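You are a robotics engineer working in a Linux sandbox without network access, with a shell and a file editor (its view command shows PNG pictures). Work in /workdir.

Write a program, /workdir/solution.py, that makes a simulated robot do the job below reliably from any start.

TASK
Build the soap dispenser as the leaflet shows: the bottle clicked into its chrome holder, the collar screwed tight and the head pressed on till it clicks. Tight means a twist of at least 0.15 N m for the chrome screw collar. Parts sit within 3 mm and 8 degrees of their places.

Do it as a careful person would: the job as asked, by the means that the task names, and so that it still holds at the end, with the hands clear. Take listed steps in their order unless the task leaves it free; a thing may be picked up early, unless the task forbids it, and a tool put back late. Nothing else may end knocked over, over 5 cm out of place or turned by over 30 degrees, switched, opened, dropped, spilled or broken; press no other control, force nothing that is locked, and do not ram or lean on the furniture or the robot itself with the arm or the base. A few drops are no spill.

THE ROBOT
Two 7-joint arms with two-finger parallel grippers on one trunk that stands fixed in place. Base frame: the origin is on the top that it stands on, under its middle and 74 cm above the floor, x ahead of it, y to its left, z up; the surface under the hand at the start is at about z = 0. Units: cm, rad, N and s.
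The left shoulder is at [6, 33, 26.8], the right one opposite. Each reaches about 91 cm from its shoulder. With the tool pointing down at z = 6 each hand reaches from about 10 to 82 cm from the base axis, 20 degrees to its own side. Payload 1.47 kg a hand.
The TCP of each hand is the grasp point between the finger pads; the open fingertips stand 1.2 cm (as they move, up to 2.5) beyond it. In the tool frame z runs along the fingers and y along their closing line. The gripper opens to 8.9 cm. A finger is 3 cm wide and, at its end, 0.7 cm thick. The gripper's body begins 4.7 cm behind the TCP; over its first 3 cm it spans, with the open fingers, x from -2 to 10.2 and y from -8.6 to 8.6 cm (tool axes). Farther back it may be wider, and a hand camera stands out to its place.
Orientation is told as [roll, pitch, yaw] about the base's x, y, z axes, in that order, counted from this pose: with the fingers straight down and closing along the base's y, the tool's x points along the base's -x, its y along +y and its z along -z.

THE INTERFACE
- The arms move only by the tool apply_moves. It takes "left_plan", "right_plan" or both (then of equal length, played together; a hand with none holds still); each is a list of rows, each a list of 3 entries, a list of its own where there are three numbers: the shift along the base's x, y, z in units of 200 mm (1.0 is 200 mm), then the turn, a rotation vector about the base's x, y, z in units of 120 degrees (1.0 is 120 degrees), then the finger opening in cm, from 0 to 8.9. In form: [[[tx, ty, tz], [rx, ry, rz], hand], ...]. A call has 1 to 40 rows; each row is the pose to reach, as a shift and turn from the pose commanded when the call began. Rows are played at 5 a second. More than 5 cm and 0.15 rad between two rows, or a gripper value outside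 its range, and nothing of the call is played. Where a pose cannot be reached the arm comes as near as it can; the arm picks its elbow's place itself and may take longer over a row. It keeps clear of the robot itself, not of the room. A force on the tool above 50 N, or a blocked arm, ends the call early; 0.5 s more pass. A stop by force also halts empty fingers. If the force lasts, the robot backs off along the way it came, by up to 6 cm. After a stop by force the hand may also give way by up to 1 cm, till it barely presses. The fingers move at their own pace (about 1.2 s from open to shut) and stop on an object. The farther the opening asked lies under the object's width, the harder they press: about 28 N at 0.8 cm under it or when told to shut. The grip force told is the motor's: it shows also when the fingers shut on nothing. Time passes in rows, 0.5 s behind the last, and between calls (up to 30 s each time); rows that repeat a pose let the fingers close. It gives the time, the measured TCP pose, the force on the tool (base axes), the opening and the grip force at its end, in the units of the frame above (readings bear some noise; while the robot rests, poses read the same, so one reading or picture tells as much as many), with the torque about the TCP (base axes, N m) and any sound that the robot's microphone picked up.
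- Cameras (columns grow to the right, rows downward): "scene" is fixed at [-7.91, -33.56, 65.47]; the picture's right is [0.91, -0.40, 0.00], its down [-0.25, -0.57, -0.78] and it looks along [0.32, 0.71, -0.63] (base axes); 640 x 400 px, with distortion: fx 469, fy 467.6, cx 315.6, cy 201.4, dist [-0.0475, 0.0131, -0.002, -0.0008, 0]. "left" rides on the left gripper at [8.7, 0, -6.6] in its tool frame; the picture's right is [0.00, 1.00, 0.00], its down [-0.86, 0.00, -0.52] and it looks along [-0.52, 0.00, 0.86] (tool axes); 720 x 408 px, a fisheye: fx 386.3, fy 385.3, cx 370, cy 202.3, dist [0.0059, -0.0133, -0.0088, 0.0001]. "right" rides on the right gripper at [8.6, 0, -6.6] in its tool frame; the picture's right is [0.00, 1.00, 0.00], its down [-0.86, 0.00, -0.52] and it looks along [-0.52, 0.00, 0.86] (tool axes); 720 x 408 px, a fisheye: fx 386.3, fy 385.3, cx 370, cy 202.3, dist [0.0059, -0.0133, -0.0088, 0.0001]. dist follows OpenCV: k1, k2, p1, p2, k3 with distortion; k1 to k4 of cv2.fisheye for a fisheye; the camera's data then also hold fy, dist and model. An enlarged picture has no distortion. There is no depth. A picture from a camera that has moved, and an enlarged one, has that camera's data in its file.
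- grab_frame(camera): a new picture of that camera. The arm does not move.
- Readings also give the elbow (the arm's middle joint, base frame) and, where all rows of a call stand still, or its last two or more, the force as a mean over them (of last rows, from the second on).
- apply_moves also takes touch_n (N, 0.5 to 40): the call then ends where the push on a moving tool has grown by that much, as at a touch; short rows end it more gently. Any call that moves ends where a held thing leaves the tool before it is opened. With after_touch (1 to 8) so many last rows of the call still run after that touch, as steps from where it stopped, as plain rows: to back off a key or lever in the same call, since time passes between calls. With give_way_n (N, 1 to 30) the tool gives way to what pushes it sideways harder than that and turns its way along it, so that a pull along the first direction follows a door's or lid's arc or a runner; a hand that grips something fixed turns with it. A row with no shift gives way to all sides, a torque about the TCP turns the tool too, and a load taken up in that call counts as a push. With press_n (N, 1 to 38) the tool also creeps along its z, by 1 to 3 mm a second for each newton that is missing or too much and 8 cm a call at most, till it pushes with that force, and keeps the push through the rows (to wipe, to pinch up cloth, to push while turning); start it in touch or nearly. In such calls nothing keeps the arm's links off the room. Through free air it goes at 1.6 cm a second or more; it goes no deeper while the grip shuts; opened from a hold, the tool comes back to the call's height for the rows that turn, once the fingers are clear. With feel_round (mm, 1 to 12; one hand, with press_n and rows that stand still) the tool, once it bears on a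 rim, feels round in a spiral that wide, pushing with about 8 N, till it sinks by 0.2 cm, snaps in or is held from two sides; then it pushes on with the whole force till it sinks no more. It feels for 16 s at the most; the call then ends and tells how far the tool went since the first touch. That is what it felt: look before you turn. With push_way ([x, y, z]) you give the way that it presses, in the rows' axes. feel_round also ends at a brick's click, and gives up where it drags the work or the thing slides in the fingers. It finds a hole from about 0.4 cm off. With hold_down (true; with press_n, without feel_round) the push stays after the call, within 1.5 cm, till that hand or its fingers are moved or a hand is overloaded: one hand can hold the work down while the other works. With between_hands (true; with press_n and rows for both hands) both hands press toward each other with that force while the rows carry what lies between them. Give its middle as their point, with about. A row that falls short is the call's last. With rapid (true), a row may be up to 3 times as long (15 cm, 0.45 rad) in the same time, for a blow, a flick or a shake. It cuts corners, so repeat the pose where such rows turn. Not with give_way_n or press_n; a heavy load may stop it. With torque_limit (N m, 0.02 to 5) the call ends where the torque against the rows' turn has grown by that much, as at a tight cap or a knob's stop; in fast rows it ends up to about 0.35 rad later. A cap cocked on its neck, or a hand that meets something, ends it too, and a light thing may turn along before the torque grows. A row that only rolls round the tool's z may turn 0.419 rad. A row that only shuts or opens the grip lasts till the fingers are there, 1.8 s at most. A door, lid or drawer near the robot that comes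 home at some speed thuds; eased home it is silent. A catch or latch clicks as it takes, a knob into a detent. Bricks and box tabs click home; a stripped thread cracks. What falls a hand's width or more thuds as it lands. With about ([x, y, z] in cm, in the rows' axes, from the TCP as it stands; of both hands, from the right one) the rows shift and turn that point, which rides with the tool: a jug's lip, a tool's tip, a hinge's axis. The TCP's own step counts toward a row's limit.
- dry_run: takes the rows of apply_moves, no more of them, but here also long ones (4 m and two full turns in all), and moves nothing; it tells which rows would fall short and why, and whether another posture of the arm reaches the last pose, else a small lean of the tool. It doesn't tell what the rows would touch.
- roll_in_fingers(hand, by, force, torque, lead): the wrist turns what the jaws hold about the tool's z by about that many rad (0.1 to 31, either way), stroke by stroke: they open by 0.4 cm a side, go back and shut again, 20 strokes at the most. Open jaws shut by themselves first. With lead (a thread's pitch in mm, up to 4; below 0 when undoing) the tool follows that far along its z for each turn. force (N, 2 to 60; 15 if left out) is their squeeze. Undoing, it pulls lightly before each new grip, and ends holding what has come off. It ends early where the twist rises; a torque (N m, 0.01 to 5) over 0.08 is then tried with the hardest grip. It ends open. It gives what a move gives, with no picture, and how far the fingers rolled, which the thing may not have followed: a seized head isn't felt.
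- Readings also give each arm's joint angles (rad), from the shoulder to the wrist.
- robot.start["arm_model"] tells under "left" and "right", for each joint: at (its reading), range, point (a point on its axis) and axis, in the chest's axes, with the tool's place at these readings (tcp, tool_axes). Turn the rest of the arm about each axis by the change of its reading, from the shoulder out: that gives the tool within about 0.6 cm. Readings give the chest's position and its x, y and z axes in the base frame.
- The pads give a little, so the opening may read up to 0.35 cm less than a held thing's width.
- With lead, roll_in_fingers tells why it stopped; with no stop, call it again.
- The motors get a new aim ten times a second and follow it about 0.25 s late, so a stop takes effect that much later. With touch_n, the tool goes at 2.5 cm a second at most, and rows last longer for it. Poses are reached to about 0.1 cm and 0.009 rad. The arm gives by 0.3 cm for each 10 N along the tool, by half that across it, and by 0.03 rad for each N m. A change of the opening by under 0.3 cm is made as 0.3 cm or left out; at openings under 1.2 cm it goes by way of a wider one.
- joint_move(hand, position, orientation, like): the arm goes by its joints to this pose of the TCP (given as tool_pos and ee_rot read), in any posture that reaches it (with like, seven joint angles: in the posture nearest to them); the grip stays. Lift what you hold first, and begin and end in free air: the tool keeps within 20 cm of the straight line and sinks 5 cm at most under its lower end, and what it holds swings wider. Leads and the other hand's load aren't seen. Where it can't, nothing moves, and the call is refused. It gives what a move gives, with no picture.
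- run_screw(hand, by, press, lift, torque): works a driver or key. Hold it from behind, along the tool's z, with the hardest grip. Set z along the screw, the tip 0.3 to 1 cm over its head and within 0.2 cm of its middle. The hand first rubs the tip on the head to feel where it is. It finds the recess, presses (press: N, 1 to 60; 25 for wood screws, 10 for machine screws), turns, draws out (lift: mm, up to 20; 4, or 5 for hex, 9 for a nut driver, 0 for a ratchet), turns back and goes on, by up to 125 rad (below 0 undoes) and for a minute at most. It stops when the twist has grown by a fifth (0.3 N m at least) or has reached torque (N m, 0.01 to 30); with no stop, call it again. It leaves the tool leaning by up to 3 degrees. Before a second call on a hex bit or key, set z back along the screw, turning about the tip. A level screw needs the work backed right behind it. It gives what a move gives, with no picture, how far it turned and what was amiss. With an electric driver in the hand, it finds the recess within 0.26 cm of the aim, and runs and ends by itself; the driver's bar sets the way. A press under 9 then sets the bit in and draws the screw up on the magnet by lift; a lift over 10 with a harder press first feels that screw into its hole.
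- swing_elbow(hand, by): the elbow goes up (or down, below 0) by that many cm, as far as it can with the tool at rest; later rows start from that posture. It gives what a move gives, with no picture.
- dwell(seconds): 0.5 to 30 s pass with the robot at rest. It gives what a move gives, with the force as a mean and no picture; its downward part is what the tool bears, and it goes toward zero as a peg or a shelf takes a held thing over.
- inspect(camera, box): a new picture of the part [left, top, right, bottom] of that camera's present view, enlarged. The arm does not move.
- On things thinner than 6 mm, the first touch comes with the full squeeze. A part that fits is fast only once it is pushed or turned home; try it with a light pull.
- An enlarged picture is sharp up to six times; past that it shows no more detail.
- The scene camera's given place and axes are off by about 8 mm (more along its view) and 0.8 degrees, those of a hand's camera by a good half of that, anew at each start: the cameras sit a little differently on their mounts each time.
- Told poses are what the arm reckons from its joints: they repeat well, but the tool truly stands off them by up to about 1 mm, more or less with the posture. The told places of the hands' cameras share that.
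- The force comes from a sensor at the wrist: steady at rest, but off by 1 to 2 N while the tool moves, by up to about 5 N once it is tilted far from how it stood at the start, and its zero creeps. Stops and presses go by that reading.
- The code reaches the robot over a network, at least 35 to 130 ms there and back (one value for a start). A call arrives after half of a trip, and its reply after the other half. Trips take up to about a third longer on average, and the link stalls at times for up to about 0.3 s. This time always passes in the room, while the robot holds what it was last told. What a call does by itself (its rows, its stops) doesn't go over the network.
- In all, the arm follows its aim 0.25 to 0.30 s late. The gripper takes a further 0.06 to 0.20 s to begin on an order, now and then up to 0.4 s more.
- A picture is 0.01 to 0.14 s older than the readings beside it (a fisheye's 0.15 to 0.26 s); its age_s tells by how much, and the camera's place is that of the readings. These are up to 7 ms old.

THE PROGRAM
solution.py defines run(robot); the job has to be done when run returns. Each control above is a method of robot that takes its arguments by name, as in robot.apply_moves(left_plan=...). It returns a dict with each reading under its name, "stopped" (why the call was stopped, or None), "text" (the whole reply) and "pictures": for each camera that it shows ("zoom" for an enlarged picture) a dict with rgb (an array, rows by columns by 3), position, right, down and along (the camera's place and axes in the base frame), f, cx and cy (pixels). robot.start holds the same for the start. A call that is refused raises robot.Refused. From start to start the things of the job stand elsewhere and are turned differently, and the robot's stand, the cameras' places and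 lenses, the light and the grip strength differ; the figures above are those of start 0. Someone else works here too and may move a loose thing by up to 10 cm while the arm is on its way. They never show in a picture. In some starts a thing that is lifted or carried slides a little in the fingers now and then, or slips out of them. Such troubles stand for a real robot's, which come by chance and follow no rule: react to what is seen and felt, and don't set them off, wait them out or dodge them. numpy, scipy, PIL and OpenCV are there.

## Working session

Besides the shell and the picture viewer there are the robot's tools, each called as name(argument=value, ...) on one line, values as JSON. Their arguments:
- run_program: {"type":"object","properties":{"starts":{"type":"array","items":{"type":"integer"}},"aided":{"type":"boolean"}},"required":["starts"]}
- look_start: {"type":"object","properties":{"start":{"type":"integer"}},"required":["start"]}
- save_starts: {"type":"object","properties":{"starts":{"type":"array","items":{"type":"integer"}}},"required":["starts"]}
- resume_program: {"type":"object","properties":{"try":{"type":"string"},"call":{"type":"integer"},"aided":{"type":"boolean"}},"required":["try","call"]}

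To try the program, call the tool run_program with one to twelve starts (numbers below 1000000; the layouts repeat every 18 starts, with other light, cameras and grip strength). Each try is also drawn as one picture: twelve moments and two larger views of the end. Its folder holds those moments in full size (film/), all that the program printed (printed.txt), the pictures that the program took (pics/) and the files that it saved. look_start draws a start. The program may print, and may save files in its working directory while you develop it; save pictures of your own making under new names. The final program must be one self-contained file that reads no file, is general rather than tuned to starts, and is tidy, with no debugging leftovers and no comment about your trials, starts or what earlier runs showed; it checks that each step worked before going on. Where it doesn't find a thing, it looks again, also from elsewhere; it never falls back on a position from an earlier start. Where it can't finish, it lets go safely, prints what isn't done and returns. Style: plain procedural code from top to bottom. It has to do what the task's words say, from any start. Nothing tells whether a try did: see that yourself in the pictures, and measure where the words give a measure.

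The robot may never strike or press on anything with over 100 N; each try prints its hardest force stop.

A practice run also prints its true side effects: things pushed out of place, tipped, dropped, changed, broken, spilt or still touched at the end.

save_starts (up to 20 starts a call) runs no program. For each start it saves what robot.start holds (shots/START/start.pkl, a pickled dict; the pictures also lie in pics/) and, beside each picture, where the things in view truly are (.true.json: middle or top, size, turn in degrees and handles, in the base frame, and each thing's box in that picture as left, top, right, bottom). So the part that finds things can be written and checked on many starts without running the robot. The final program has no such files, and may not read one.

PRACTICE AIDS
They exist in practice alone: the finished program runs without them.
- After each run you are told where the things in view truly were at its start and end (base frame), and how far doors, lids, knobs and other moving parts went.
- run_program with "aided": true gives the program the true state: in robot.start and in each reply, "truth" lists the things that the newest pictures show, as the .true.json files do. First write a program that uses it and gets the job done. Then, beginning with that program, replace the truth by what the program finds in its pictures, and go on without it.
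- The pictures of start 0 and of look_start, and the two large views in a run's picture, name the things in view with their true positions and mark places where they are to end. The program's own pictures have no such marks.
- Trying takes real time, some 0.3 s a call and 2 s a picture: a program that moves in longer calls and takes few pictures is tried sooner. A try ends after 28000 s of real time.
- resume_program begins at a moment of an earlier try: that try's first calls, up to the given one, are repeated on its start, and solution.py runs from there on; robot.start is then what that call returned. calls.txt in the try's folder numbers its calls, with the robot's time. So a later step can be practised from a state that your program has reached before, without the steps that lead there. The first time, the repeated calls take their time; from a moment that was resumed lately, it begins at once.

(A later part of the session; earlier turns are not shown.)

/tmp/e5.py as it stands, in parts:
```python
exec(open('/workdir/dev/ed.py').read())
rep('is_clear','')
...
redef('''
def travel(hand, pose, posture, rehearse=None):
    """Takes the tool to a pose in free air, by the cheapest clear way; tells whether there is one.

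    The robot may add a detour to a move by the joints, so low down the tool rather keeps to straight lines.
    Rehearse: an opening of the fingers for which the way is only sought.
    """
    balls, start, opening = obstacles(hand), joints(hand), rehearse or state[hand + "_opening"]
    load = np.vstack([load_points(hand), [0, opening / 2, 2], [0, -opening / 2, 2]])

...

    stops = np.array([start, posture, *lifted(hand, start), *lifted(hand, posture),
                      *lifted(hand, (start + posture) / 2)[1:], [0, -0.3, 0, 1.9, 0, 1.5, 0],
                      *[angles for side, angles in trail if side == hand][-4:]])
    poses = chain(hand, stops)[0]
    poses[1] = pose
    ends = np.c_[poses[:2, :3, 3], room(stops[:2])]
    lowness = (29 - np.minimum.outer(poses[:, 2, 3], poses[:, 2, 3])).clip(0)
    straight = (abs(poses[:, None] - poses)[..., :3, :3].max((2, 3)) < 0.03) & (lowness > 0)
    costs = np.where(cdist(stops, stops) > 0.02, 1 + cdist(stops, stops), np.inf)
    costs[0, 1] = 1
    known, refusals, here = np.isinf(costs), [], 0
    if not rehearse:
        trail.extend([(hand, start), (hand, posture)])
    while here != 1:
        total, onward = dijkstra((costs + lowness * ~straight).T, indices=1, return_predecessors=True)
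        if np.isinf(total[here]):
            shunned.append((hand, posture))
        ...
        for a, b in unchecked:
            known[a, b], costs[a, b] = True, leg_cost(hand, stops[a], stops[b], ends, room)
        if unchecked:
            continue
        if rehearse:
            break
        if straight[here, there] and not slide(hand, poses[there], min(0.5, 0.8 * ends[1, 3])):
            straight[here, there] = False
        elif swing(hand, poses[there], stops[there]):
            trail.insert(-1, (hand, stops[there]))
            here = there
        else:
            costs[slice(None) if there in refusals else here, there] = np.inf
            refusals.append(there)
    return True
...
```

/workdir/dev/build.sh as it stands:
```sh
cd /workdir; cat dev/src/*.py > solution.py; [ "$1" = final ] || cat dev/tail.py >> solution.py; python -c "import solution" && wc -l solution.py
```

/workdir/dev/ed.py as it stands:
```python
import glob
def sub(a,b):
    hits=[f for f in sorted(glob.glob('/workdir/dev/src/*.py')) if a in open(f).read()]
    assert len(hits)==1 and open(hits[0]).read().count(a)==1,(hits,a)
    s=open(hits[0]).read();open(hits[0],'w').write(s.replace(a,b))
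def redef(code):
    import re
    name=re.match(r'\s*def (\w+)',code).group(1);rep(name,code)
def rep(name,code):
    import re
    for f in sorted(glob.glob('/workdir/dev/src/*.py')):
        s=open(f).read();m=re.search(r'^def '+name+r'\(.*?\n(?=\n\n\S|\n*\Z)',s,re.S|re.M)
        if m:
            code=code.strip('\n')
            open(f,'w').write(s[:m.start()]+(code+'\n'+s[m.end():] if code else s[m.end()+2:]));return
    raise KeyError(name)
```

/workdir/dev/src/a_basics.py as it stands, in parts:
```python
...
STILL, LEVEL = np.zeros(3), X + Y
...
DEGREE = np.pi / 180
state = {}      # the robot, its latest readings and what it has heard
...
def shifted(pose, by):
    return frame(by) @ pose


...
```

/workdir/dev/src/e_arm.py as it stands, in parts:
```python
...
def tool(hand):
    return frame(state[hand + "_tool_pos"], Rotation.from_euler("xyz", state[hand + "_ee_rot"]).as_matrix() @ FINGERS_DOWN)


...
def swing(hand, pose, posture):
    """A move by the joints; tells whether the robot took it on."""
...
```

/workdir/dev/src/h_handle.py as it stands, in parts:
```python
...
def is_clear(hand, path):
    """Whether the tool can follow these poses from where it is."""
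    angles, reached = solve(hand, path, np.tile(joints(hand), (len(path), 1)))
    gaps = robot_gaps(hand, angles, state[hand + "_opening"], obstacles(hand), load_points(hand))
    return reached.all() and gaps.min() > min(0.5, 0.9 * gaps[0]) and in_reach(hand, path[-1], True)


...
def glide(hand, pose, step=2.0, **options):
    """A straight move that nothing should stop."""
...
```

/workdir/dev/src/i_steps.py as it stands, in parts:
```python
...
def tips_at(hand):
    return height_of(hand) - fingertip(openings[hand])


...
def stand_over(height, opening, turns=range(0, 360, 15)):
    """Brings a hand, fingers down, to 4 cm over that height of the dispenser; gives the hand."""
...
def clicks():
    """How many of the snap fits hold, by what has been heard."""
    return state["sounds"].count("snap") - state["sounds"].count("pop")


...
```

```bash
cd /workdir && cat dev/src/h_handle.py
```

```text
# ---------------------------------------------------------------- close looks

def size_of(name):
    return length(SHAPES[name]["points"] - SHAPES[name]["height"] / 2 * UP).max()


def look_past_hand(hand, point=None, half=0.0):
    """A picture in which all is marked that the hand and its load hide."""
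    picture = cover_hand(look(hand, point, half))
    if held:
        cover(picture, put(inverse(mounts[hand]) @ held["pose"], SHAPES[held["name"]]["faces"]), 15)
    return picture


def is_clear(hand, path):
    """Whether the tool can follow these poses from where it is."""
    angles, reached = solve(hand, path, np.tile(joints(hand), (len(path), 1)))
    gaps = robot_gaps(hand, angles, state[hand + "_opening"], obstacles(hand), load_points(hand))
    return reached.all() and gaps.min() > min(0.5, 0.9 * gaps[0]) and in_reach(hand, path[-1], True)


def close_pictures(hand, name):
    """Two pictures of a thing: from here, and after a level step to where the camera is most nearly over it."""
    pictures, middle = [look_past_hand(hand)], middle_of(name, places[name])
    steps = np.mgrid[-12:13:2, -12:13:2, 0:1].reshape(3, -1).T
    cameras = shifted(tool(hand), steps) @ mounts[hand]
    merit = (matches(pictures[0], SHAPES[name], inverse(cameras) @ places[name], 1)[1]
             + 2 * unit(cameras[:, :3, 3] - middle)[:, 2] - 0.02 * abs(length(steps) - 6))
    for step in steps[np.argsort(-merit)[:40:2]]:
        if is_clear(hand, shifted(tool(hand), np.linspace(STILL, step, 6))):
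            glide(hand, shifted(tool(hand), step))
            break
    pictures.append(look_past_hand(hand, middle, size_of(name) + 2))
    cover_others(pictures, name)
    return pictures


def find_near(name, pictures):
    """Seeks a loose part where it was last seen, then farther round. Notes its place; tells whether it was found."""
    spot, usual = middle_of(name, places[name]), max(USUAL_SCORE[name], 0.4)
    found = [polished(name, places[name], pictures, 0.3, 0.1)]
    for reach, needed in ((3.5, 0.8), (13, 0.6)):
        if name in taken or name not in ON_BOARD:
            found.append(best_guess(name, pictures, spot[:2] - reach, spot[:2] + reach, 1.5))
        score, pose = max(found, key=lambda guess: guess[0])
        if score > needed * usual:
            places[name] = pose
            refit_neighbours(name, pictures)
            return True
    return False


def refit_neighbours(name, pictures):
    for other in neighbours(name):
        places[other] = fit(other, places[other], pictures, [0.2, 0.2, 0, 0, 0, 0.04])


def neighbours(name):
    """The loose parts within 4 cm of this one, the nearest first."""
    points = {other: put(places[other], SHAPES[other]["skin"]) for other in loose_parts()}
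    gaps = {other: cdist(points[other], points[name]).min() for other in points if other != name}
    return [other for other in sorted(gaps, key=gaps.get) if gaps[other] < 4]


def loose_parts():
    return [name for name in PARTS if name in places and name not in built]


def refute(name, why):
    if on_dispenser(name):
        raise RuntimeError(f"the {name} {why}")
    refuted.append((name, middle_of(name, places[name])))
    lose(name, why)


def lose(name, why):
    """Forgets the part's place, so that it is sought anew."""
    held.clear()
    taken.add(name)
    del places[name]
    raise RuntimeError(f"the {name} {why}")


# ---------------------------------------------------------------- taking and setting down

# part -> the tilts, in degrees, at which it may be set down, the best first; from a slant it falls upright
SET_DOWN = {"bottle": (90, 0), "seal": (0, 55), "chamber": (83,), "ball": (0,), "spring": (0, 90), "piston": (94,),
            "collar": (0, 30, 90), "head": (0, 74)}


def glide(hand, pose, step=2.0, **options):
    """A straight move that nothing should stop."""
    stopped = move(hand, pose, step, **options)
    if stopped and not held and "left the tool" in stopped:
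        stopped = move(hand, pose, step, **options)
    feel_load()
    if stopped:
        raise RuntimeError(stopped)


def feel_load():
    """Notices when the held part is no longer in the fingers. Over the dispenser it may have fallen into place."""
    if held and (state[held["hand"] + "_gripper_force"] < 4 or state[held["hand"] + "_opening"] < held["width"] - 0.4):
        name, places[held["name"]] = held["name"], tool(held["hand"]) @ held["pose"]
        if not on_dispenser(name):
            lose(name, "has slipped out of the fingers")
        held.clear()
        places[name] = in_dispenser(HEIGHTS[name][1])
        raise RuntimeError(f"the {name} has slipped out over the dispenser")


def on_dispenser(name):
    """Whether the part is the next to go in, and was last seen upright over the holder."""
    return (name == PARTS[len(built)] and name in taken and name in places and tilt(places[name]) < 0.5
            and length((middle_of(name, places[name]) - places["holder"][:3, 3])[:2]) < 1.5)


def back_off():
    """Returns a hand that is among the things to where it came from."""
    if state["way back"]:
        hand, pose = state["way back"]
        state["way back"] = None
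        glide(hand, pose, 1.0)


def park_both():
    back_off()
    for hand in SIDE:
        park(hand)


def nearest_to(pose, poses):
    return poses[abs(poses - pose)[:, :3, :3].sum((1, 2)).argmin()]


def close_in(name, plan):
    """Goes to the planned grasp by way of a close look; tells whether the part lies as the plan has it."""
    hand, opening = plan["hand"], plan["width"] + 1
    grip(hand, opening)
    if not travel(hand, shifted(plan["pose"], plan["way"]), plan["posture"]):
        return False
    if not find_near(name, close_pictures(hand, name)):
        shunned.append((hand, plan["posture"]))
        study(name)
        return False
    pose = nearest_to(plan["pose"], equal_poses(name, places[name]) @ inverse(plan["grasp"]))
    change, path = abs(pose - plan["pose"]), shifted(pose, np.linspace(STILL, plan["way"], 12))
    if change[:3, 3].max() > 1.5 or change[:3, :3].max() > 0.2 or hand_gaps(path, opening, obstacles(hand, name)).min() < 0.04:
        return False
    state["way back"] = hand, path[-1]
    glide(hand, path[-1])
    for k in (3, 1, 0):
        if move(hand, path[k], 0.4, touch_n=5) and move(hand, path[k], 0.1, touch_n=4):
            break
    if length((tool(hand) - pose)[:3, 3]) > 0.3:
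        raise RuntimeError(f"the hand has stopped short of the {name}")
    return still_there(hand, name)


def still_there(hand, name):
    """Whether as much of the part as the hand can see lies where it was found."""
    picture = look_past_hand(hand, middle_of(name, places[name]), size_of(name) + 1)
    cover_others([picture], name)
    found, shown = matches(picture, SHAPES[name], to_camera(picture) @ places[name][None], 0.15)
    return shown[0] < 0.25 or found[0] > 0.4 * USUAL_SCORE[name] * shown[0]


def pick_up(name, goals, free):
    """Lifts the part in a grasp that serves one of the goals; tells whether there is such a grasp."""
    for _ in range(6):
        park_both()
        plan = plan_grasp(name, goals, free)
        if not plan:
            return False
        if close_in(name, plan):
            break
    else:
        raise RuntimeError(f"the {name} does not lie as it seemed to")
    hand, width = plan["hand"], plan["width"]
    pose = nearest_to(plan["grasp"], inverse(tool(hand)) @ equal_poses(name, places[name]))
    grip(hand, max(width - SQUEEZE[name], 0.2))
    if abs(state[hand + "_opening"] - width + 0.05) > 0.25 or state[hand + "_gripper_force"] < 4:
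        grip(hand, width + 1.0)
        refute(name, "is not between the fingers")
    held.update(hand=hand, name=name, width=width, pose=shifted(pose, -middle_of(name, pose) * Y))
    taken.add(name)
    note_load()
    start = tool(hand)
    for shift in plan["out"][[0, 6]]:
        if shift.any() and move(hand, shifted(start, shift), 0.4, touch_n=10):
            feel_load()
            move(hand, start, 0.4, touch_n=10)
            let_go()
            raise RuntimeError(f"the {name} is caught on something")
    state["way back"] = hand, shifted(start, plan["out"][-1])
    back_off()
    return True


def load_picture():
    hand, name = held["hand"], held["name"]
    return cover_hand(look(hand, middle_of(name, tool(hand) @ held["pose"]), size_of(name) + 1.5))


def note_load():
    """Notes how the part lies in the fingers, and as the shape "load" those of its edges that show there."""
    hand, name = held["hand"], held["name"]
    picture = load_picture()
    pose = fit(name, tool(hand) @ held["pose"], [picture], [0.05, 0.05, 0.01, 0, 0, 0.02], 0.12)
    held["pose"], pose = inverse(tool(hand)) @ pose, to_camera(picture) @ pose
    points, normal, offset, weight = edge_offsets(picture, SHAPES[name], pose, 0.15)
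    points[:, :2] += unit(normal) * (offset / length(normal) * points[:, 2] / picture["f"])[:, None]
    plain = weight >= min(0.6, np.median(weight))
    points, tangents = put(inverse(pose), points[plain]), unit(normal[plain] @ [Y, -X]) @ pose[:3, :3]
    rays = points - inverse(pose)[:3, 3]
    SHAPES["load"] = dict(SHAPES[name], faces=np.zeros((0, 4, 3)), normals=np.zeros((0, 3)), points=points,
                          tangents=tangents, one=-rays, other=rays, flatness=0, sketches={})


def measure_load():
    """Finds how the part lies in the fingers now: it may have slid or swung between the pads."""
    name, before, axes = held["name"], held["pose"], tool(held["hand"])
    pictures, stiffness = [load_picture()], 50 if name in ("bottle", "ball") else 10

    def rate(tries, slack):
        slide = length(middle_of(name, tries) - middle_of(name, before))
        swing = length((tries - before)[:, :3, 2])
        return likeness("load", axes @ tries, pictures, slack) - 0.1 * np.sqrt(slide + stiffness * swing)

    changes = np.mgrid[-1.5:1.55:0.1, 0:1, -0.8:1.55:0.1, 0:1, -0.35:0.36:0.05, 0:1].reshape(6, -1).T
    tries = nudged(before, changes, SHAPES[name]["height"] / 2)
    spread = [0.1, 0.03, 0.1, 0, 0.1 / stiffness, 0]
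    tries = np.array([before] + [inverse(axes) @ fit("load", axes @ pose, pictures, spread, 0.08, axes)
                                 for pose in tries[np.argsort(-rate(tries, 0.08))[:16:2]]])
    held["pose"] = tries[rate(tries, 0.025).argmax()]
    if likeness("load", axes @ held["pose"][None], pictures, 0.025)[0] < 0.18:
        find_swung_load(pictures)
    if name == "head":
        held["pose"] = held["pose"] @ yawed(nozzle_turn(axes @ held["pose"], pictures))


def nozzle_turn(pose, pictures):
    """How far the head has spun about its own axis from that pose, if its nozzle is plainly seen."""
    angles = np.linspace(-0.6, 0.6, 121)
    scores = np.convolve(likeness("nozzle", pose @ yawed(angles), pictures, 0.07), [0.25, 0.5, 0.25], "same")
    return angles[(scores.clip(0.22) - 0.1 * np.sqrt(abs(angles))).argmax()]


def find_swung_load(pictures):
    """Seeks the held part by its whole shape, wherever it may have swung about the pads."""
    name, axes = held["name"], tool(held["hand"])
    pivot = put(inverse(held["pose"]), (fingertip(held["width"]) - 1) * UP[None])[0, 2]
    changes = np.mgrid[-2:2.1:0.2, 0:1, -1:2.1:0.2, 0:1, -1.6:1.61:0.08, 0:1].reshape(6, -1).T
    tries = axes @ nudged(held["pose"], changes, pivot)
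    pose = fit(name, tries[likeness(name, tries, pictures, 0.2).argmax()], pictures, [0.2, 0.03, 0.2, 0, 0.1, 0], 0.2, axes)
    swung, unswung = likeness(name, np.array([pose, axes @ held["pose"]]), pictures, 0.06)
    if swung > unswung + 0.1:
        held["pose"] = inverse(axes) @ pose
        note_load()


def carry(goals, leeway):
    """Brings the held part over the handiest of the goals and gives that one; None if none can be reached.

    Leeway: how much higher the part may be let go, should the hand have no room at a goal.
    """
    hand, name = held["hand"], held["name"]
    for _ in range(3):
        measure_load()
        for ends in (goals, shifted(goals, leeway * UP)):
            _, pose, posture = landing(hand, name, held["width"] + 1, held["pose"], ends, obstacles(hand))
            if pose is not None:
                break
        else:
            break
        if travel(hand, shifted(pose, hover(name) * UP), posture):
            state["way back"] = hand, tool(hand)
            return pose @ held["pose"]
    return None


def let_go():
    hand, width = held["hand"], held["width"]
    places[held["name"]] = tool(hand) @ held["pose"]
    held.clear()
    grip(hand, width + 0.5)
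    grip(hand, width + 1)


def set_down():
    """Puts the held part on an open stretch of the table: as it should rest, or else as it hangs in the fingers."""
    hand, name = held["hand"], held["name"]
    lowest = max(load_points(hand)[:, 2].max(), fingertip(held["width"]) + 0.2)
    rests = [resting(name, degrees) for degrees in SET_DOWN[name]] + [frame(lowest * UP, FINGERS_DOWN) @ held["pose"]]
    for rest in rests:
        goal = carry(free_places(name, rest), 0.3)
        if goal is not None:
            break
    else:
        raise RuntimeError(f"there is no room to set the {name} down")
    measure_load()
    pose = goal @ inverse(held["pose"])
    glide(hand, shifted(pose, 3 * UP))
    move(hand, shifted(pose, -0.1 * UP), 0.15, touch_n=3)
    feel_load()
    let_go()
    back_off()


def set_aside(name):
    """Moves a part to an open stretch of the table; tells whether a hand could get at it."""
    for degrees in SET_DOWN[name]:
        if pick_up(name, free_places(name, resting(name, degrees)), -9 if degrees else 0.2):
            set_down()
            return True
    return False


def dig_out(name):
    """Sets a part aside, if need be after a nearer look and after its neighbours; tells whether that worked."""
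    if set_aside(name):
        return True
    study(name)
    others = [other for other in neighbours(name) if other != "ball"]
    return set_aside(name) or any(set_aside(other) and set_aside(name) for other in others)


def blocks_holder(name):
    points = put(inverse(places["holder"]) @ places[name], SHAPES[name]["skin"])
    return abs(points[:, :2]).max(1).min() < 3.2


def gets_hemmed_in(name):
    """Whether a part lies so near the holder that it could not be taken any more when its turn comes."""
    now = dict(places)
    if length((middle_of(name, places[name]) - places["holder"][:3, 3])[:2]) > 14:
        return False
    places.update({earlier: in_dispenser(HEIGHTS[earlier][2]) for earlier in PARTS[:PARTS.index(name)]})
    plan = plan_grasp(name, entry_poses(name), FREE_END[name])
    places.clear()
    places.update(now)
    return not plan


def clear_holder():
    """Sets aside the parts that lie in the holder, and those that the bottle would hem in."""
    for name in loose_parts():
        if name != "bottle" and blocks_holder(name) and not dig_out(name):
            raise RuntimeError(f"no hand can get the {name} out of the holder")
    for name in loose_parts():
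        park_both()
        if name != "bottle" and name not in ON_BOARD and state["mishaps"] < 5 and gets_hemmed_in(name):
            dig_out(name)


def fetch(name):
    """Takes up the part so that it can go in. What hinders that, or the part itself, is put elsewhere first."""
    for k in range(8):
        if pick_up(name, entry_poses(name), FREE_END[name]):
            return
        if k % 2 == 0:
            study(name)
        elif not any(set_aside(other) for other in [name] + neighbours(name)):
            break
    raise RuntimeError(f"no hand can get at the {name}")


def study(name):
    """Takes a nearer look at a loose part, from above."""
    if not find_near(name, close_pictures(view(middle_of(name, places[name]), 28), name)):
        refute(name, "is not where it was seen")
```

```bash
cd /workdir && cat dev/src/i_steps.py
```

```text
# ---------------------------------------------------------------- putting a part in

# part -> the thing that it is aimed at, the hardest push on it in the fingers, and how much too high it may be let go
ENTRIES = {"bottle": ("holder", 8, 1.5), "seal": ("bottle", 3, 0.3), "chamber": ("seal", 4, 0.3),
           "ball": ("chamber", 3, 1.5), "spring": ("chamber", 3, 0.3), "piston": ("chamber", 20, 0.3),
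           "collar": ("chamber", 4, 0.3), "head": ("collar", 3, 0.0)}


def height_of(hand):
    return tool(hand)[2, 3]


def tips_at(hand):
    return height_of(hand) - fingertip(openings[hand])


def press(hand, force, depth, done=bool):
    """Pushes down step by step till done(), or up to that force or depth, then eases off.

    The arm yields sideways under the load. Each step makes up for that, so that nothing is levered,
    and gives way only to a clear push from the side, as that of a chamfer.
    """
    start, zero = tool(hand)[:3, 3], state[hand + "_force"] * LEVEL
    sent = gone = aside = STILL
    for _ in range(60):
        push = state[hand + "_force"] - zero
        if done() or push[2] > force or gone[2] < -depth:
            break
        aside = aside + unit(push * LEVEL) * np.clip(0.04 * (length(push[:2]) - 0.8 - 0.08 * push[2]), 0, 0.1)
        step = (aside + 0.015 * push - gone).clip(-0.15, 0.15) * LEVEL - min(0.2, force / 40) * UP
        if play(hand, step, STILL, 1):
            return
        sent, gone = sent + step, tool(hand)[:3, 3] - start
    play(hand, gone - sent, STILL, 5)


def top_of(name):
    return put(places[name], SHAPES[name]["height"] * UP[None])[0]


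def aim(hand, name):
    """The point on the table under the top of a built-in thing, as this hand sees it from where it is."""
    start, lean_by = tool(hand), 0.025 * (name == "piston")
    spread = [0.2, 0.2, 0.05 * (name == "holder"), lean_by, lean_by, 0.01 * (name == "holder")]
    score, pose = seek(name, places[name], close_pictures(hand, name), spread)
    if score > 0.12:
        places[name] = shifted(pose, (places[name] - pose)[2, 3] * UP)
    glide(hand, start)
    return top_of(name) * LEVEL


def lower(goal, meets):
    """Lowers the held part to its goal, feeling round wherever it is stopped; tells whether it got there.

    Meets: the height of the part at which it may first touch.
    The head sinks only a little on the rod before it is pressed, so its rim is set on the rod first, to compare.
    """
    hand, name = held["hand"], held["name"]
    pose, (_, force, leeway) = goal @ inverse(held["pose"]), ENTRIES[name]
    enough = pose[2, 3] + leeway
    offsets = [0.1 * np.sqrt(k) * turn((2.4 * k + state["t"]) * UP) @ X for k in range(8 if force < 10 else 3)]
    if name == "head":
        offsets.insert(0, 0.65 * unit(pose[:3, 1] * LEVEL))
    for gap in (1.5, 0.5):
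        move(hand, shifted(pose, offsets[0] + (meets + gap - goal[2, 3]) * UP), 0.4, touch_n=4)
    for k, offset in enumerate(offsets):
        if k:
            move(hand, shifted(tool(hand), 0.6 * UP))
            move(hand, shifted(pose, offset + (height_of(hand) - 0.2 - pose[2, 3]) * UP), touch_n=4)
        move(hand, shifted(pose, offset), 0.1, touch_n=2.5)
        if height_of(hand) > enough:
            press(hand, force, height_of(hand) - enough)
        feel_load()
        if name == "head" and k == 0:
            enough = height_of(hand) - 0.09
        elif height_of(hand) < enough + 0.01:
            return True
    return False


def leave_in(hand, name):
    """Sees that the part will stay when it is let go, and lets it go."""
    if name == "piston":
        press(hand, 13, 0.3)
    if name == "head":
        squeeze = state[hand + "_gripper_force"]
        press(hand, 30, 1.3, lambda: clicks() > 1 or state[hand + "_gripper_force"] < 0.85 * squeeze)
    if name == "chamber":
        path = shifted(tool(hand), np.outer(np.arange(0.1, 2, 0.1), -UP))
        press(hand, 5, 0.1 * np.cumprod(hand_gaps(path, held["width"], obstacles(hand)) > 0.2).sum())
    let_go()
    if name == "chamber":
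        grip(hand, 4.6)
        grip(hand, 7.5)
    back_off()


def put_in(name):
    """Brings the held part into the dispenser and lets it go there. The collar is threaded over the rod first."""
    hand = held["hand"]
    for _ in range(2 if name == "bottle" else 4):
        goal = carry(entry_poses(name), ENTRIES[name][2])
        if goal is None:
            break
        spot = aim(hand, ENTRIES[name][0])
        goal = frame(spot + HEIGHTS[name][1] * UP, nearest_to(goal, entry_poses(name))[:3, :3])
        stages = [(goal, HEIGHTS[name][0])]
        if name == "collar":
            stages = [(frame(aim(hand, "piston") + 14.2 * UP, goal[:3, :3]), 15.3), (goal, 12.6)]
        measure_load()
        if length((tool(hand) @ held["pose"] - goal)[:3, 2]) < 0.3:
            above = shifted(goal @ inverse(held["pose"]), hover(name) * UP)
            state["way back"] = hand, above
            if all(lower(*stage) for stage in stages):
                return leave_in(hand, name)
        back_off()
    raise RuntimeError(f"the {name} does not go in as it is held")


# ---------------------------------------------------------------- making each part fast

TIGHT = 0.28    # N m: the twist that the collar is given


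def stand_over(height, opening, turns=range(0, 360, 15)):
    """Brings a hand, fingers down, to 4 cm over that height of the dispenser; gives the hand."""
    poses = in_dispenser(height + 6.5) @ yawed(np.array(turns) * DEGREE) @ frame(axes=FINGERS_DOWN)

    def go(hand):
        park(other_than(hand))
        grip(hand, opening)
        go_to_any(hand, poses, descent=height - 7)
        state["way back"] = hand, tool(hand)

    return with_either_hand(poses[0, :3, 3], go)


def see_on_dispenser(hand, name):
    """Finds the part about where it was let go, or at a second look farther off, and notes its place."""
    pose, best = places[name], 0.0
    for spread, needed in (([0.15, 0.15, 0.3, 0.03, 0.03, 0.05], 0.65), ([0.3, 0.3, 2.0, 0.15, 0.15, 0.15], 0.45)):
        pictures = close_pictures(hand, name)
        poses = np.array([pose, seek(name, places[name], pictures, spread)[1]])
        scores = likeness(name, poses, pictures, 0.08)
        pose, best = poses[scores.argmax()], max(best, scores.max())
        if best > needed * max(USUAL_SCORE[name], 0.4):
            places[name] = pose @ yawed(nozzle_turn(pose, pictures) if name == "head" else 0)
            return
    lose(name, "is not on the dispenser")


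def come_down(hand, spot, height):
    """Sets the tool straight over a spot and lowers it till the fingertips are at that height."""
    pose = tool(hand)
    pose[:3, :3] = turn(np.cross(pose[:3, 2], -UP)) @ pose[:3, :3]
    pose[:2, 3] = spot[:2]
    glide(hand, pose)
    state["way back"] = hand, pose
    for gap in (1.0, 0.4, 0):
        move(hand, shifted(pose, (height + gap + fingertip(openings[hand]) - pose[2, 3]) * UP), 0.5, touch_n=4)
    if tips_at(hand) > height + 1.2:
        raise RuntimeError(f"the {hand} hand cannot come down on the dispenser")


def press_on(hand, spot, height, force, done=bool):
    """Presses the fingertips on what stands at about that height; gives the height that it has afterwards."""
    come_down(hand, spot, height + 0.4)
    move(hand, shifted(tool(hand), -1.2 * UP), 0.1, touch_n=3)
    press(hand, force, 1.6, done)
    top = tips_at(hand)
    back_off()
    return top


def clicks():
    """How many of the snap fits hold, by what has been heard."""
    return state["sounds"].count("snap") - state["sounds"].count("pop")


def click_bottle():
    hand = stand_over(12, 2.6)
    see_on_dispenser(hand, "bottle")
    top = press_on(hand, places["holder"][:3, 3], 12.2, 40, clicks)
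    return clicks() > 0 and abs(top - 11.9) < 0.3


def click_bottle_again():
    """Presses on what the bottle bears by now, with a finger on either side of the rod."""
    height = 13.3 if on_dispenser("collar") or "collar" in built else 12.7
    press_on(stand_over(20, 2.6), places["holder"][:3, 3], height, 40, clicks)
    state["sounds"] = ["snap"]


def seat_seal():
    hand = stand_over(12.7, 2.0)
    see_on_dispenser(hand, "seal")
    return abs(press_on(hand, places["seal"][:3, 3], 12.8, 40, lambda: tips_at(hand) < 12.25) - 12.22) < 0.17


def set_upright(top):
    """Closes the fingers, along the way that it leans, loosely on the flange of a chamber with its top there."""
    x, y, _ = put(inverse(in_dispenser(0)), top[None])[0]
    hand = stand_over(17, 8.9, np.arctan2(y, x) / DEGREE + np.array([90, 270]))
    come_down(hand, top_of("seal"), 14.2)
    for opening in (3.6, 4.6, 8.9):
        grip(hand, opening)
    back_off()


def seat_chamber():
    """A chamber that has not dropped into the bottle is set upright or pushed down."""
    spot = places["holder"][:3, 3]
    for _ in range(4):
        if "chamber" in bore_shows():
            places["chamber"] = in_dispenser(HEIGHTS["chamber"][2])
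            return abs(press_on(stand_over(12.7, 2.0), spot, 12.6, 10) - 12.5) < 0.25
        hand = stand_over(17, 2.0)
        see_on_dispenser(hand, "chamber")
        top = top_of("chamber")
        if length((top - spot)[:2]) > 0.6:
            set_upright(top)
        else:
            press_on(hand, top, max(top[2], 12.6), 10)
    return False


def bore_shows():
    """Which of chamber, ball and spring are at home, seen from straight above: the ball glints, the coil shines."""
    spot = in_dispenser(12.5)[:3, 3]
    picture = look(view(spot, 19, (0,)), spot, 2)
    score, pose = seek("chamber", in_dispenser(HEIGHTS["chamber"][2]), [picture], [0.15, 0.15, 0, 0, 0, 0])
    ball = fit("ball", frame([*middle_of("chamber", pose)[:2], HEIGHTS["ball"][2]]), [picture], [0.1] * 3 + [0] * 3, 0.1)
    rings = loft([(radius, 2.9) for radius in np.arange(0, 0.95, 0.02)], 48, to_camera(picture) @ ball)
    shade = np.log(cv2.remap(picture["rgb"], np.float32(pixels(picture, rings)), None, cv2.INTER_LINEAR).mean(2) + 30)
    glint = min(1, shade[:20].max() - np.median(shade[:20]))
    coil = np.median((shade[27:-4] - np.maximum(shade[23:-8], shade[31:])).max(0))
    signs = score > 0.33, likeness("ball", ball[None], [picture], 0.05)[0] + 0.3 * glint > 0.62, coil > 0.2
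    return ("chamber", "ball", "spring")[:np.cumprod(signs).sum()]


def seat_ball():
    if not any("ball" in bore_shows() for _ in range(2)):
        lose("ball", "is not in the chamber")
    return True


def seat_spring():
    """A spring that has caught in the chamber's mouth is tapped down."""
    if "spring" in bore_shows():
        return True
    hand = stand_over(15, 0.0)
    see_on_dispenser(hand, "spring")
    press_on(hand, top_of("spring"), top_of("spring")[2], 5)
    return "spring" in bore_shows()


def seat_piston():
    """The rod's height is felt, and a piston that sticks in the chamber's mouth is pushed down."""
    hand = stand_over(17.4, 0.0)
    top = press_on(hand, top_of("chamber"), 17.6, 20, lambda: tips_at(hand) < 17.5)
    if top < 17.0:
        lose("piston", "is not in the chamber")
    return top < 17.6


def roll(hand, angle, **options):
    return play(hand, STILL, angle * UP, 1 + int(abs(angle) / (0.2 if options else 0.35)), **options)


def roll_to(hand, pose, beyond):
    roll(hand, turn_vector((pose @ inverse(tool(hand)))[:3, :3])[2] + beyond)


def free_roll(hand, step):
    """How far the tool, fingers down, can roll in up to six such steps."""
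    return step * max(k for k in range(7) if k == 0 or is_clear(hand, tool(hand) @ yawed(-step * np.arange(k + 1))))


def centred(middle, pose, push):
    """The pose, shifted toward the axis of a thing that pushes so on the fingers that grip it."""
    return shifted(middle, 0.4 * ((pose - middle)[:3, 3] + 0.04 * push) * LEVEL)


def turn_on(hand, angle, zero):
    """One stroke on the gripped collar, in small steps once it resists; gives the twist at its end."""
    if not roll(hand, angle, press_n=4, give_way_n=1, torque_limit=0.1):
        return 0.0
    for _ in range(14):
        roll(hand, -0.02)
        if state[hand + "_moment"][2] - zero > TIGHT:
            break
    return state[hand + "_moment"][2] - zero


def screw_collar():
    """Turns the collar on, stroke by stroke, till it takes well over the twist that counts as tight.

    A grip off the middle levers the bottle out of its catch; the hand then grips again, better centred.
    """
    hand = stand_over(17.4, 5.6)
    see_on_dispenser(hand, "collar")
    come_down(hand, (middle_of("collar", places["collar"]) + places["holder"][:3, 3]) / 2, 11.5)
    middle, twist, regrips = tool(hand), 0.0, 0
    back, on = free_roll(hand, 0.25), free_roll(hand, -0.25)
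    for _ in range(6 + int(25 / max(back - on, 0.5))):
        roll_to(hand, middle, back)
        move(hand, middle @ yawed(-back))
        free, zero = np.array(state[hand + "_force"]), state[hand + "_moment"][2]
        grip(hand, 3.7)
        gripped = abs(state[hand + "_opening"] - 4.5) < 0.25
        middle = centred(middle, tool(hand), state[hand + "_force"] - free)
        if clicks() or regrips == 6:
            twist = turn_on(hand, on - back, zero)
        else:
            regrips += 1
        pose, push = tool(hand), np.array(state[hand + "_force"])
        grip(hand, 5.6)
        middle = centred(middle, pose, push - state[hand + "_force"])
        if twist > TIGHT or not gripped:
            break
    roll_to(hand, middle, 0)
    back_off()
    places["collar"] = in_dispenser(HEIGHTS["collar"][2])
    see_on_dispenser(hand, "collar")
    return twist > TIGHT and places["collar"][2, 3] < HEIGHTS["collar"][2] + 0.3


def point_nozzle():
    """Turns the head till its nozzle is seen to point toward the robot; tells whether it does."""
    for _ in range(4):
        hand = stand_over(20, 4.2, (60, 90, 120, 240, 270, 300))
        see_on_dispenser(hand, "head")
        off = turn_vector((places["head"] @ inverse(in_dispenser(0)))[:3, :3])[2]
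        if abs(off) < 4.5 * DEGREE:
            return True
        come_down(hand, top_of("head"), 18.6)
        grip(hand, 2.5)
        roll(hand, -off, torque_limit=0.1)
        grip(hand, 4.2)
        back_off()
    return False


def click_head():
    hand = stand_over(20, 1.3)
    see_on_dispenser(hand, "head")
    top, spot = top_of("head"), top_of("collar")
    if tilt(places["head"]) > 0.35 or length((top - spot)[:2]) > 1.1:
        return False
    height = press_on(hand, spot, top[2] + 0.3, 40, lambda: clicks() > 1 and tips_at(hand) < 19.3)
    places["head"] = shifted(places["head"], (height - top[2]) * UP)
    return abs(height - 19.07) < 0.25 and point_nozzle() and clicks() > 1


FINISH = {"bottle": click_bottle, "seal": seat_seal, "chamber": seat_chamber, "ball": seat_ball,
          "spring": seat_spring, "piston": seat_piston, "collar": screw_collar, "head": click_head}


def build_in(name):
    """Puts the part in and makes it fast.

    One that will not go home is taken out and put in afresh. One that is lost is also sought in its own place.
    """
    if built and not clicks():
        click_bottle_again()
    askew, state["askew"] = state["askew"], False
    if name in taken and name not in places and state["mishaps"] % 3 == 2:
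        places[name] = in_dispenser(HEIGHTS[name][2])
    if askew or not on_dispenser(name):
        find_missing(name)
        if not built:
            clear_holder()
        fetch(name)
        put_in(name)
    if not (FINISH[name]() or FINISH[name]()):
        state["askew"] = True
        raise RuntimeError(f"the {name} is not home")
    places[name] = in_dispenser(HEIGHTS[name][2])
    built.append(name)
    shunned.clear()
    state["mishaps"] = 0


# ---------------------------------------------------------------- the job

def begin(robot):
    state.update(robot.start, robot=robot, lenses=robot.start["pictures"], sounds=[], bags=np.zeros((0, 4)),
                 room=np.array([[-50, -60], [75, 70]]), mishaps=0, askew=False)
    state["way back"] = None
    state["parked"] = {hand: postures(hand, parking(hand)[None])[0][0] for hand in SIDE}
    places["stand"] = EYE
    for hand in SIDE:
        mounts[hand], openings[hand] = CAMERA_MOUNT, 8.9
        trail.append((hand, joints(hand)))


def raise_hands():
    for hand in SIDE:
        move(hand, shifted(tool(hand), max(0, 42 - height_of(hand)) * UP), touch_n=15)
    for hand in sorted(SIDE, key=lambda hand: -SIDE[hand] * tool(hand)[1, 3]):
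        park(hand)


def tidy_up():
    """After a mishap: draws the hand back and puts down what it still holds."""
    feel_load()
    back_off()
    if held:
        set_down()


def next_step():
    tidy_up()
    if "holder" not in places:
        raise_hands()
    build_in(PARTS[len(built)])


def let_go_here():
    """Lowers a part that is still held till it touches, and lets it go."""
    if held:
        hand = held["hand"]
        state["way back"] = hand, tool(hand)
        move(hand, shifted(tool(hand), -height_of(hand) * UP), touch_n=3)
        let_go()
        back_off()


def attempt(step):
    try:
        step()
        return True
    except (RuntimeError, state["robot"].Refused) as trouble:
        print("Mishap:", trouble)
        return False


def run(robot):
    begin(robot)
    while len(built) < len(PARTS) and state["mishaps"] < 10:
        if not attempt(next_step):
            shunned.append(trail[-1])
            state["mishaps"] += 1
    for step in (tidy_up, let_go_here, park_both):
        attempt(step)
    print("Not done: " + ", ".join(PARTS[len(built):]) if len(built) < len(PARTS) else "The dispenser is built.")
```

```bash
cd /workdir && diff -rq dev/src dev/src_bak5; python /tmp/e5.py && cat > /tmp/e6.py <<'EOF'
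exec(open('/workdir/dev/ed.py').read())
sub('''def travel(hand''','''def slide(hand, pose, least):
    """A straight move, if the way has that much room; tells whether it has."""
    clear = is_clear(hand, shifted(tool(hand), np.linspace(STILL, (pose - tool(hand))[:3, 3], 16)), least)
    if clear:
        glide(hand, pose, 3.0)
    return clear


def travel(hand''')
sub('''    straight = (abs(poses[:, None] - poses)[..., :3, :3].max((2, 3)) < 0.03) & (lowness > 0)
''','''    unturned = abs(poses[:, None] - poses)[..., :3, :3].max((2, 3)) < 0.03
    straight = unturned & (lowness > 0) & (cdist(stops, stops, "chebyshev") < 1.2)
''')
sub('''        elif swing(hand, poses[there], stops[there]):''','''        elif straight[here, there] or swing(hand, poses[there], stops[there]):''')
sub('''lambda: clicks() > 1 and tips_at(hand) < 19.3)''','''lambda: clicks() > 1 and state[hand + "_force"][2] > 30)''')
sub('abs(height - 19.07) < 0.25','abs(height - 19.1) < 0.25')
sub('''    for _ in range(4):
        hand = stand_over(20, 4.2,''','''    for tolerance in (3, 3.5, 4, 5, 6):
        hand = stand_over(20, 4.2,''')
sub('abs(off) < 4.5 * DEGREE','abs(off) < tolerance * DEGREE')
EOF
python /tmp/e6.py && bash dev/build.sh && cat dev/tail.py && cat tools/lg.sh && cat /tmp/h4.py
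```

```text
2173 solution.py


# ---- development logging
import pickle, sys, time, traceback
np.set_printoptions(precision=2, suppress=True, linewidth=250)
_log = open("log.txt", "w")
_d = dict(n=0, shots=[], truth={}, t0=time.time())
def say(*a):
    print(f"[{_d['n']}]", *a, file=_log, flush=True)
def _who():
    return [f.name for f in traceback.extract_stack() if f.filename.endswith("solution.py") and not f.name.startswith(("_", "<"))]
def _centre(name, pose):
    p = SHAPES[name]["points"]
    return put(pose, ((p.max(0) + p.min(0)) / 2)[None])[0]
def _vs(name, pose):
    t = _d["truth"].get(name)
    s = f"{name} at {_centre(name, pose)} tilt {np.degrees(tilt(pose)):.1f}"
    return s + (f" | TRUE {t['centre']} tilt {t['tilt']} yaw {t['yaw']} (call {t['n']}) err {_centre(name, pose) - t['centre']}" if t else "")
class _Robot:
    def __init__(self, robot):
        self.r, self.start, self.Refused = robot, robot.start, robot.Refused
    def __getattr__(self, control):
        def _f(**k):
            _d["n"] += 1
            try:
                r = getattr(self.r, control)(**k)
            except self.Refused as e:
                say("  REFUSED", control, str(e)[:200]); raise
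            if control == "dry_run":
                if "every row is in reach" not in r["text"]: say("  . dry", r["text"][:260].replace("\n", " "))
                return r
            for t in r.get("truth") or ():
                nm = t["name"].split()[-1]; old = _d["truth"].get(nm)
                if old and nm in PARTS + ("board",) and nm not in taken and length(np.subtract(old["centre"], t["centre"])) > 0.25:
                    say("MOVED", nm, old["centre"], "->", t["centre"], "since call", old["n"])
                _d["truth"][nm] = dict(t, n=_d["n"])
            if control != "inspect":
                h = k.get("hand") or ("left" if "left_plan" in k else "right")
                opts = {a: b for a, b in k.items() if a in ("touch_n", "press_n", "torque_limit")}
                say("  .", "/".join(_who()[-4:-1]), h[0], r[h + "_tool_pos"], "F", r[h + "_force"], "Mz", r[h + "_moment"][2], "o", r[h + "_opening"],
                    r[h + "_gripper_force"], opts or "", (r["stopped"] or "")[:75].replace("the force on the tool changed by as much", "TOUCH"), "HEARD " + r["heard"] if r.get("heard") else "")
            return r
        return _f
def _wrap(name, after):
    f = globals()[name]
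    def _g(*a, **k):
        t = time.process_time()
        r = f(*a, **k)
        s = after(r, *a)
        if s: say(name, s, f"({time.process_time() - t:.0f}s)")
        return r
    globals()[name] = _g
def _shot(p, hand, *a):
    _d["shots"].append(dict(n=_d["n"], who=_who(), png=cv2.imencode(".jpg", p["rgb"], [cv2.IMWRITE_JPEG_QUALITY, 98, cv2.IMWRITE_JPEG_SAMPLING_FACTOR, cv2.IMWRITE_JPEG_SAMPLING_FACTOR_444])[1], f=p["f"], cx=float(p["centre"][0] + .5), cy=float(p["centre"][1] + .5), hand=hand,
                            tool=p["tool"], opening=p["opening"], places=dict(places), held=dict(held), mounts=dict(mounts), built=list(built), truth=dict(_d["truth"]),
                            taken=set(taken), openings=dict(openings), load=SHAPES.get("load"), refuted=list(refuted), state={k: (list(v) if k == "sounds" else v) for k, v in state.items() if k not in ("robot", "pictures", "lenses", "text")}))
_wrap("look", _shot)
_wrap("fit_mount", lambda r, h, p: f"{h} {r:.2f}")
_wrap("survey", lambda r: "".join("\n      " + _vs(n, places[n]) for n in places if n != "stand") + f"\n      bags {len(state['bags'])}")
_wrap("plan_grasp", lambda p, n, g, f: f"{n} goalz {g[0, 2, 3]:.1f} " + (f"{p['hand']} pitch {np.degrees(np.arctan2(p['grasp'][0, 2], -p['grasp'][2, 2])):.0f} width {p['width']} merit {p['merit']:.2f} at {p['pose'][:3, 3]} way {p['way']}" if p else "NONE"))
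_wrap("find_near", lambda r, n, P: f"score {likeness(n, places[n][None], P, 0.08)[0]:.2f} " + _vs(n, places[n]))
_wrap("close_in", lambda r, n, p: f"{n} {r} last score {_d.get('last')}")
_wrap("likeness", lambda r, *a: _d.update(last=r[:2].round(2)))
_wrap("measure_load", lambda r: f"scores {_d.get('last')} in tool {middle_of(held['name'], held['pose'])} " + _vs(held["name"], tool(held["hand"]) @ held["pose"]))
_wrap("note_load", lambda r: f"in tool {middle_of(held['name'], held['pose'])} " + _vs(held["name"], tool(held["hand"]) @ held["pose"]))
_wrap("aim", lambda r, h, n: f"score {_d.get('last')} spot {r} " + _vs(n, places[n]))
_wrap("see_on_dispenser", lambda r, h, n: f"score {_d.get('last')} " + _vs(n, places[n]))
_wrap("nozzle_turn", lambda r, p, P: f"{np.degrees(r):.1f} yaw {np.degrees(np.arctan2(p[1, 0], p[0, 0]) + r):.1f}")
_wrap("comb_table", lambda r, n: _vs(n, places[n]))
_wrap("bore_shows", lambda r: f"{r} {_d.get('last')}")
_wrap("find_swung_load", lambda r, P: f"{_d.get('last')}")
_wrap("lower", lambda r, *g: f"{held['name']} {r} bottom {(tool(held['hand']) @ held['pose'])[:3, 3]}")
_wrap("press_on", lambda r, *a: f"top {r:.2f} clicks {clicks()} pops {state['sounds'].count('pop')}")
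_wrap("build_in", lambda r, n: f"===== {n} DONE t={state['t']} real={time.time() - _d['t0']:.0f} clicks {clicks()} pops {state['sounds'].count('pop')}")
_run, _print = run, print
def print(*a, **k):
    if "file" not in k: say("PRINT", *a)
    _print(*a, **k)
def run(robot):
    try:
        _run(_Robot(robot))
    except BaseException:
        say(traceback.format_exc()); raise
    finally:
        say("END cpu", round(time.process_time()), "real", round(time.time() - _d["t0"]))
        pickle.dump(_d["shots"], open("shots.pkl", "wb"))
# lg.sh run [from to] : summary lines, or all lines in a call range
f=$(ls -d /workdir/runs/*$1 | tail -1)/log.txt
if [ -z "$3" ]; then grep -v '\]   \.' $f | grep -v '^      ' | awk -F'[][]' -v a=${2:-0} '$2>=a' | sed -E 's/ at \[[^]]*\] tilt/ tilt/; s/ \(call [0-9]+\)//; s/ \([0-9]s\)//; s/  +/ /g' | cut -c1-190
else awk -F'[][]' -v a=$2 -v b=$3 '$2>=a && $2<=b' $f | sed -E 's/\/play//; s/  +/ /g; s/stopped in row ([0-9]+) \([a-z]+ hand\)/@\1/' | cut -c1-${4:-170}; fi
import glob,pickle,re
for f in sorted(glob.glob('/workdir/runs/04[1-4]_start*/shots.pkl')):
    log=open(f.replace('shots.pkl','log.txt')).read()
    if 'is built' not in log: continue
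    T=pickle.load(open(f,'rb'))[-1]['truth'];h,p=T['head'],T['piston']
    tops=re.findall(r'press_on top (1[789]\.\d+)',log)
    print(f.split('/')[-2][9:],h['centre'][2],'t',h['tilt'],'y',int(h['yaw']),'d',round(h['centre'][0]-p['centre'][0],1),round(h['centre'][1]-p['centre'][1],1),'rel',round(float(tops[-1])-float(tops[0]),2),len(tops),end=' | ')
print(h)
```

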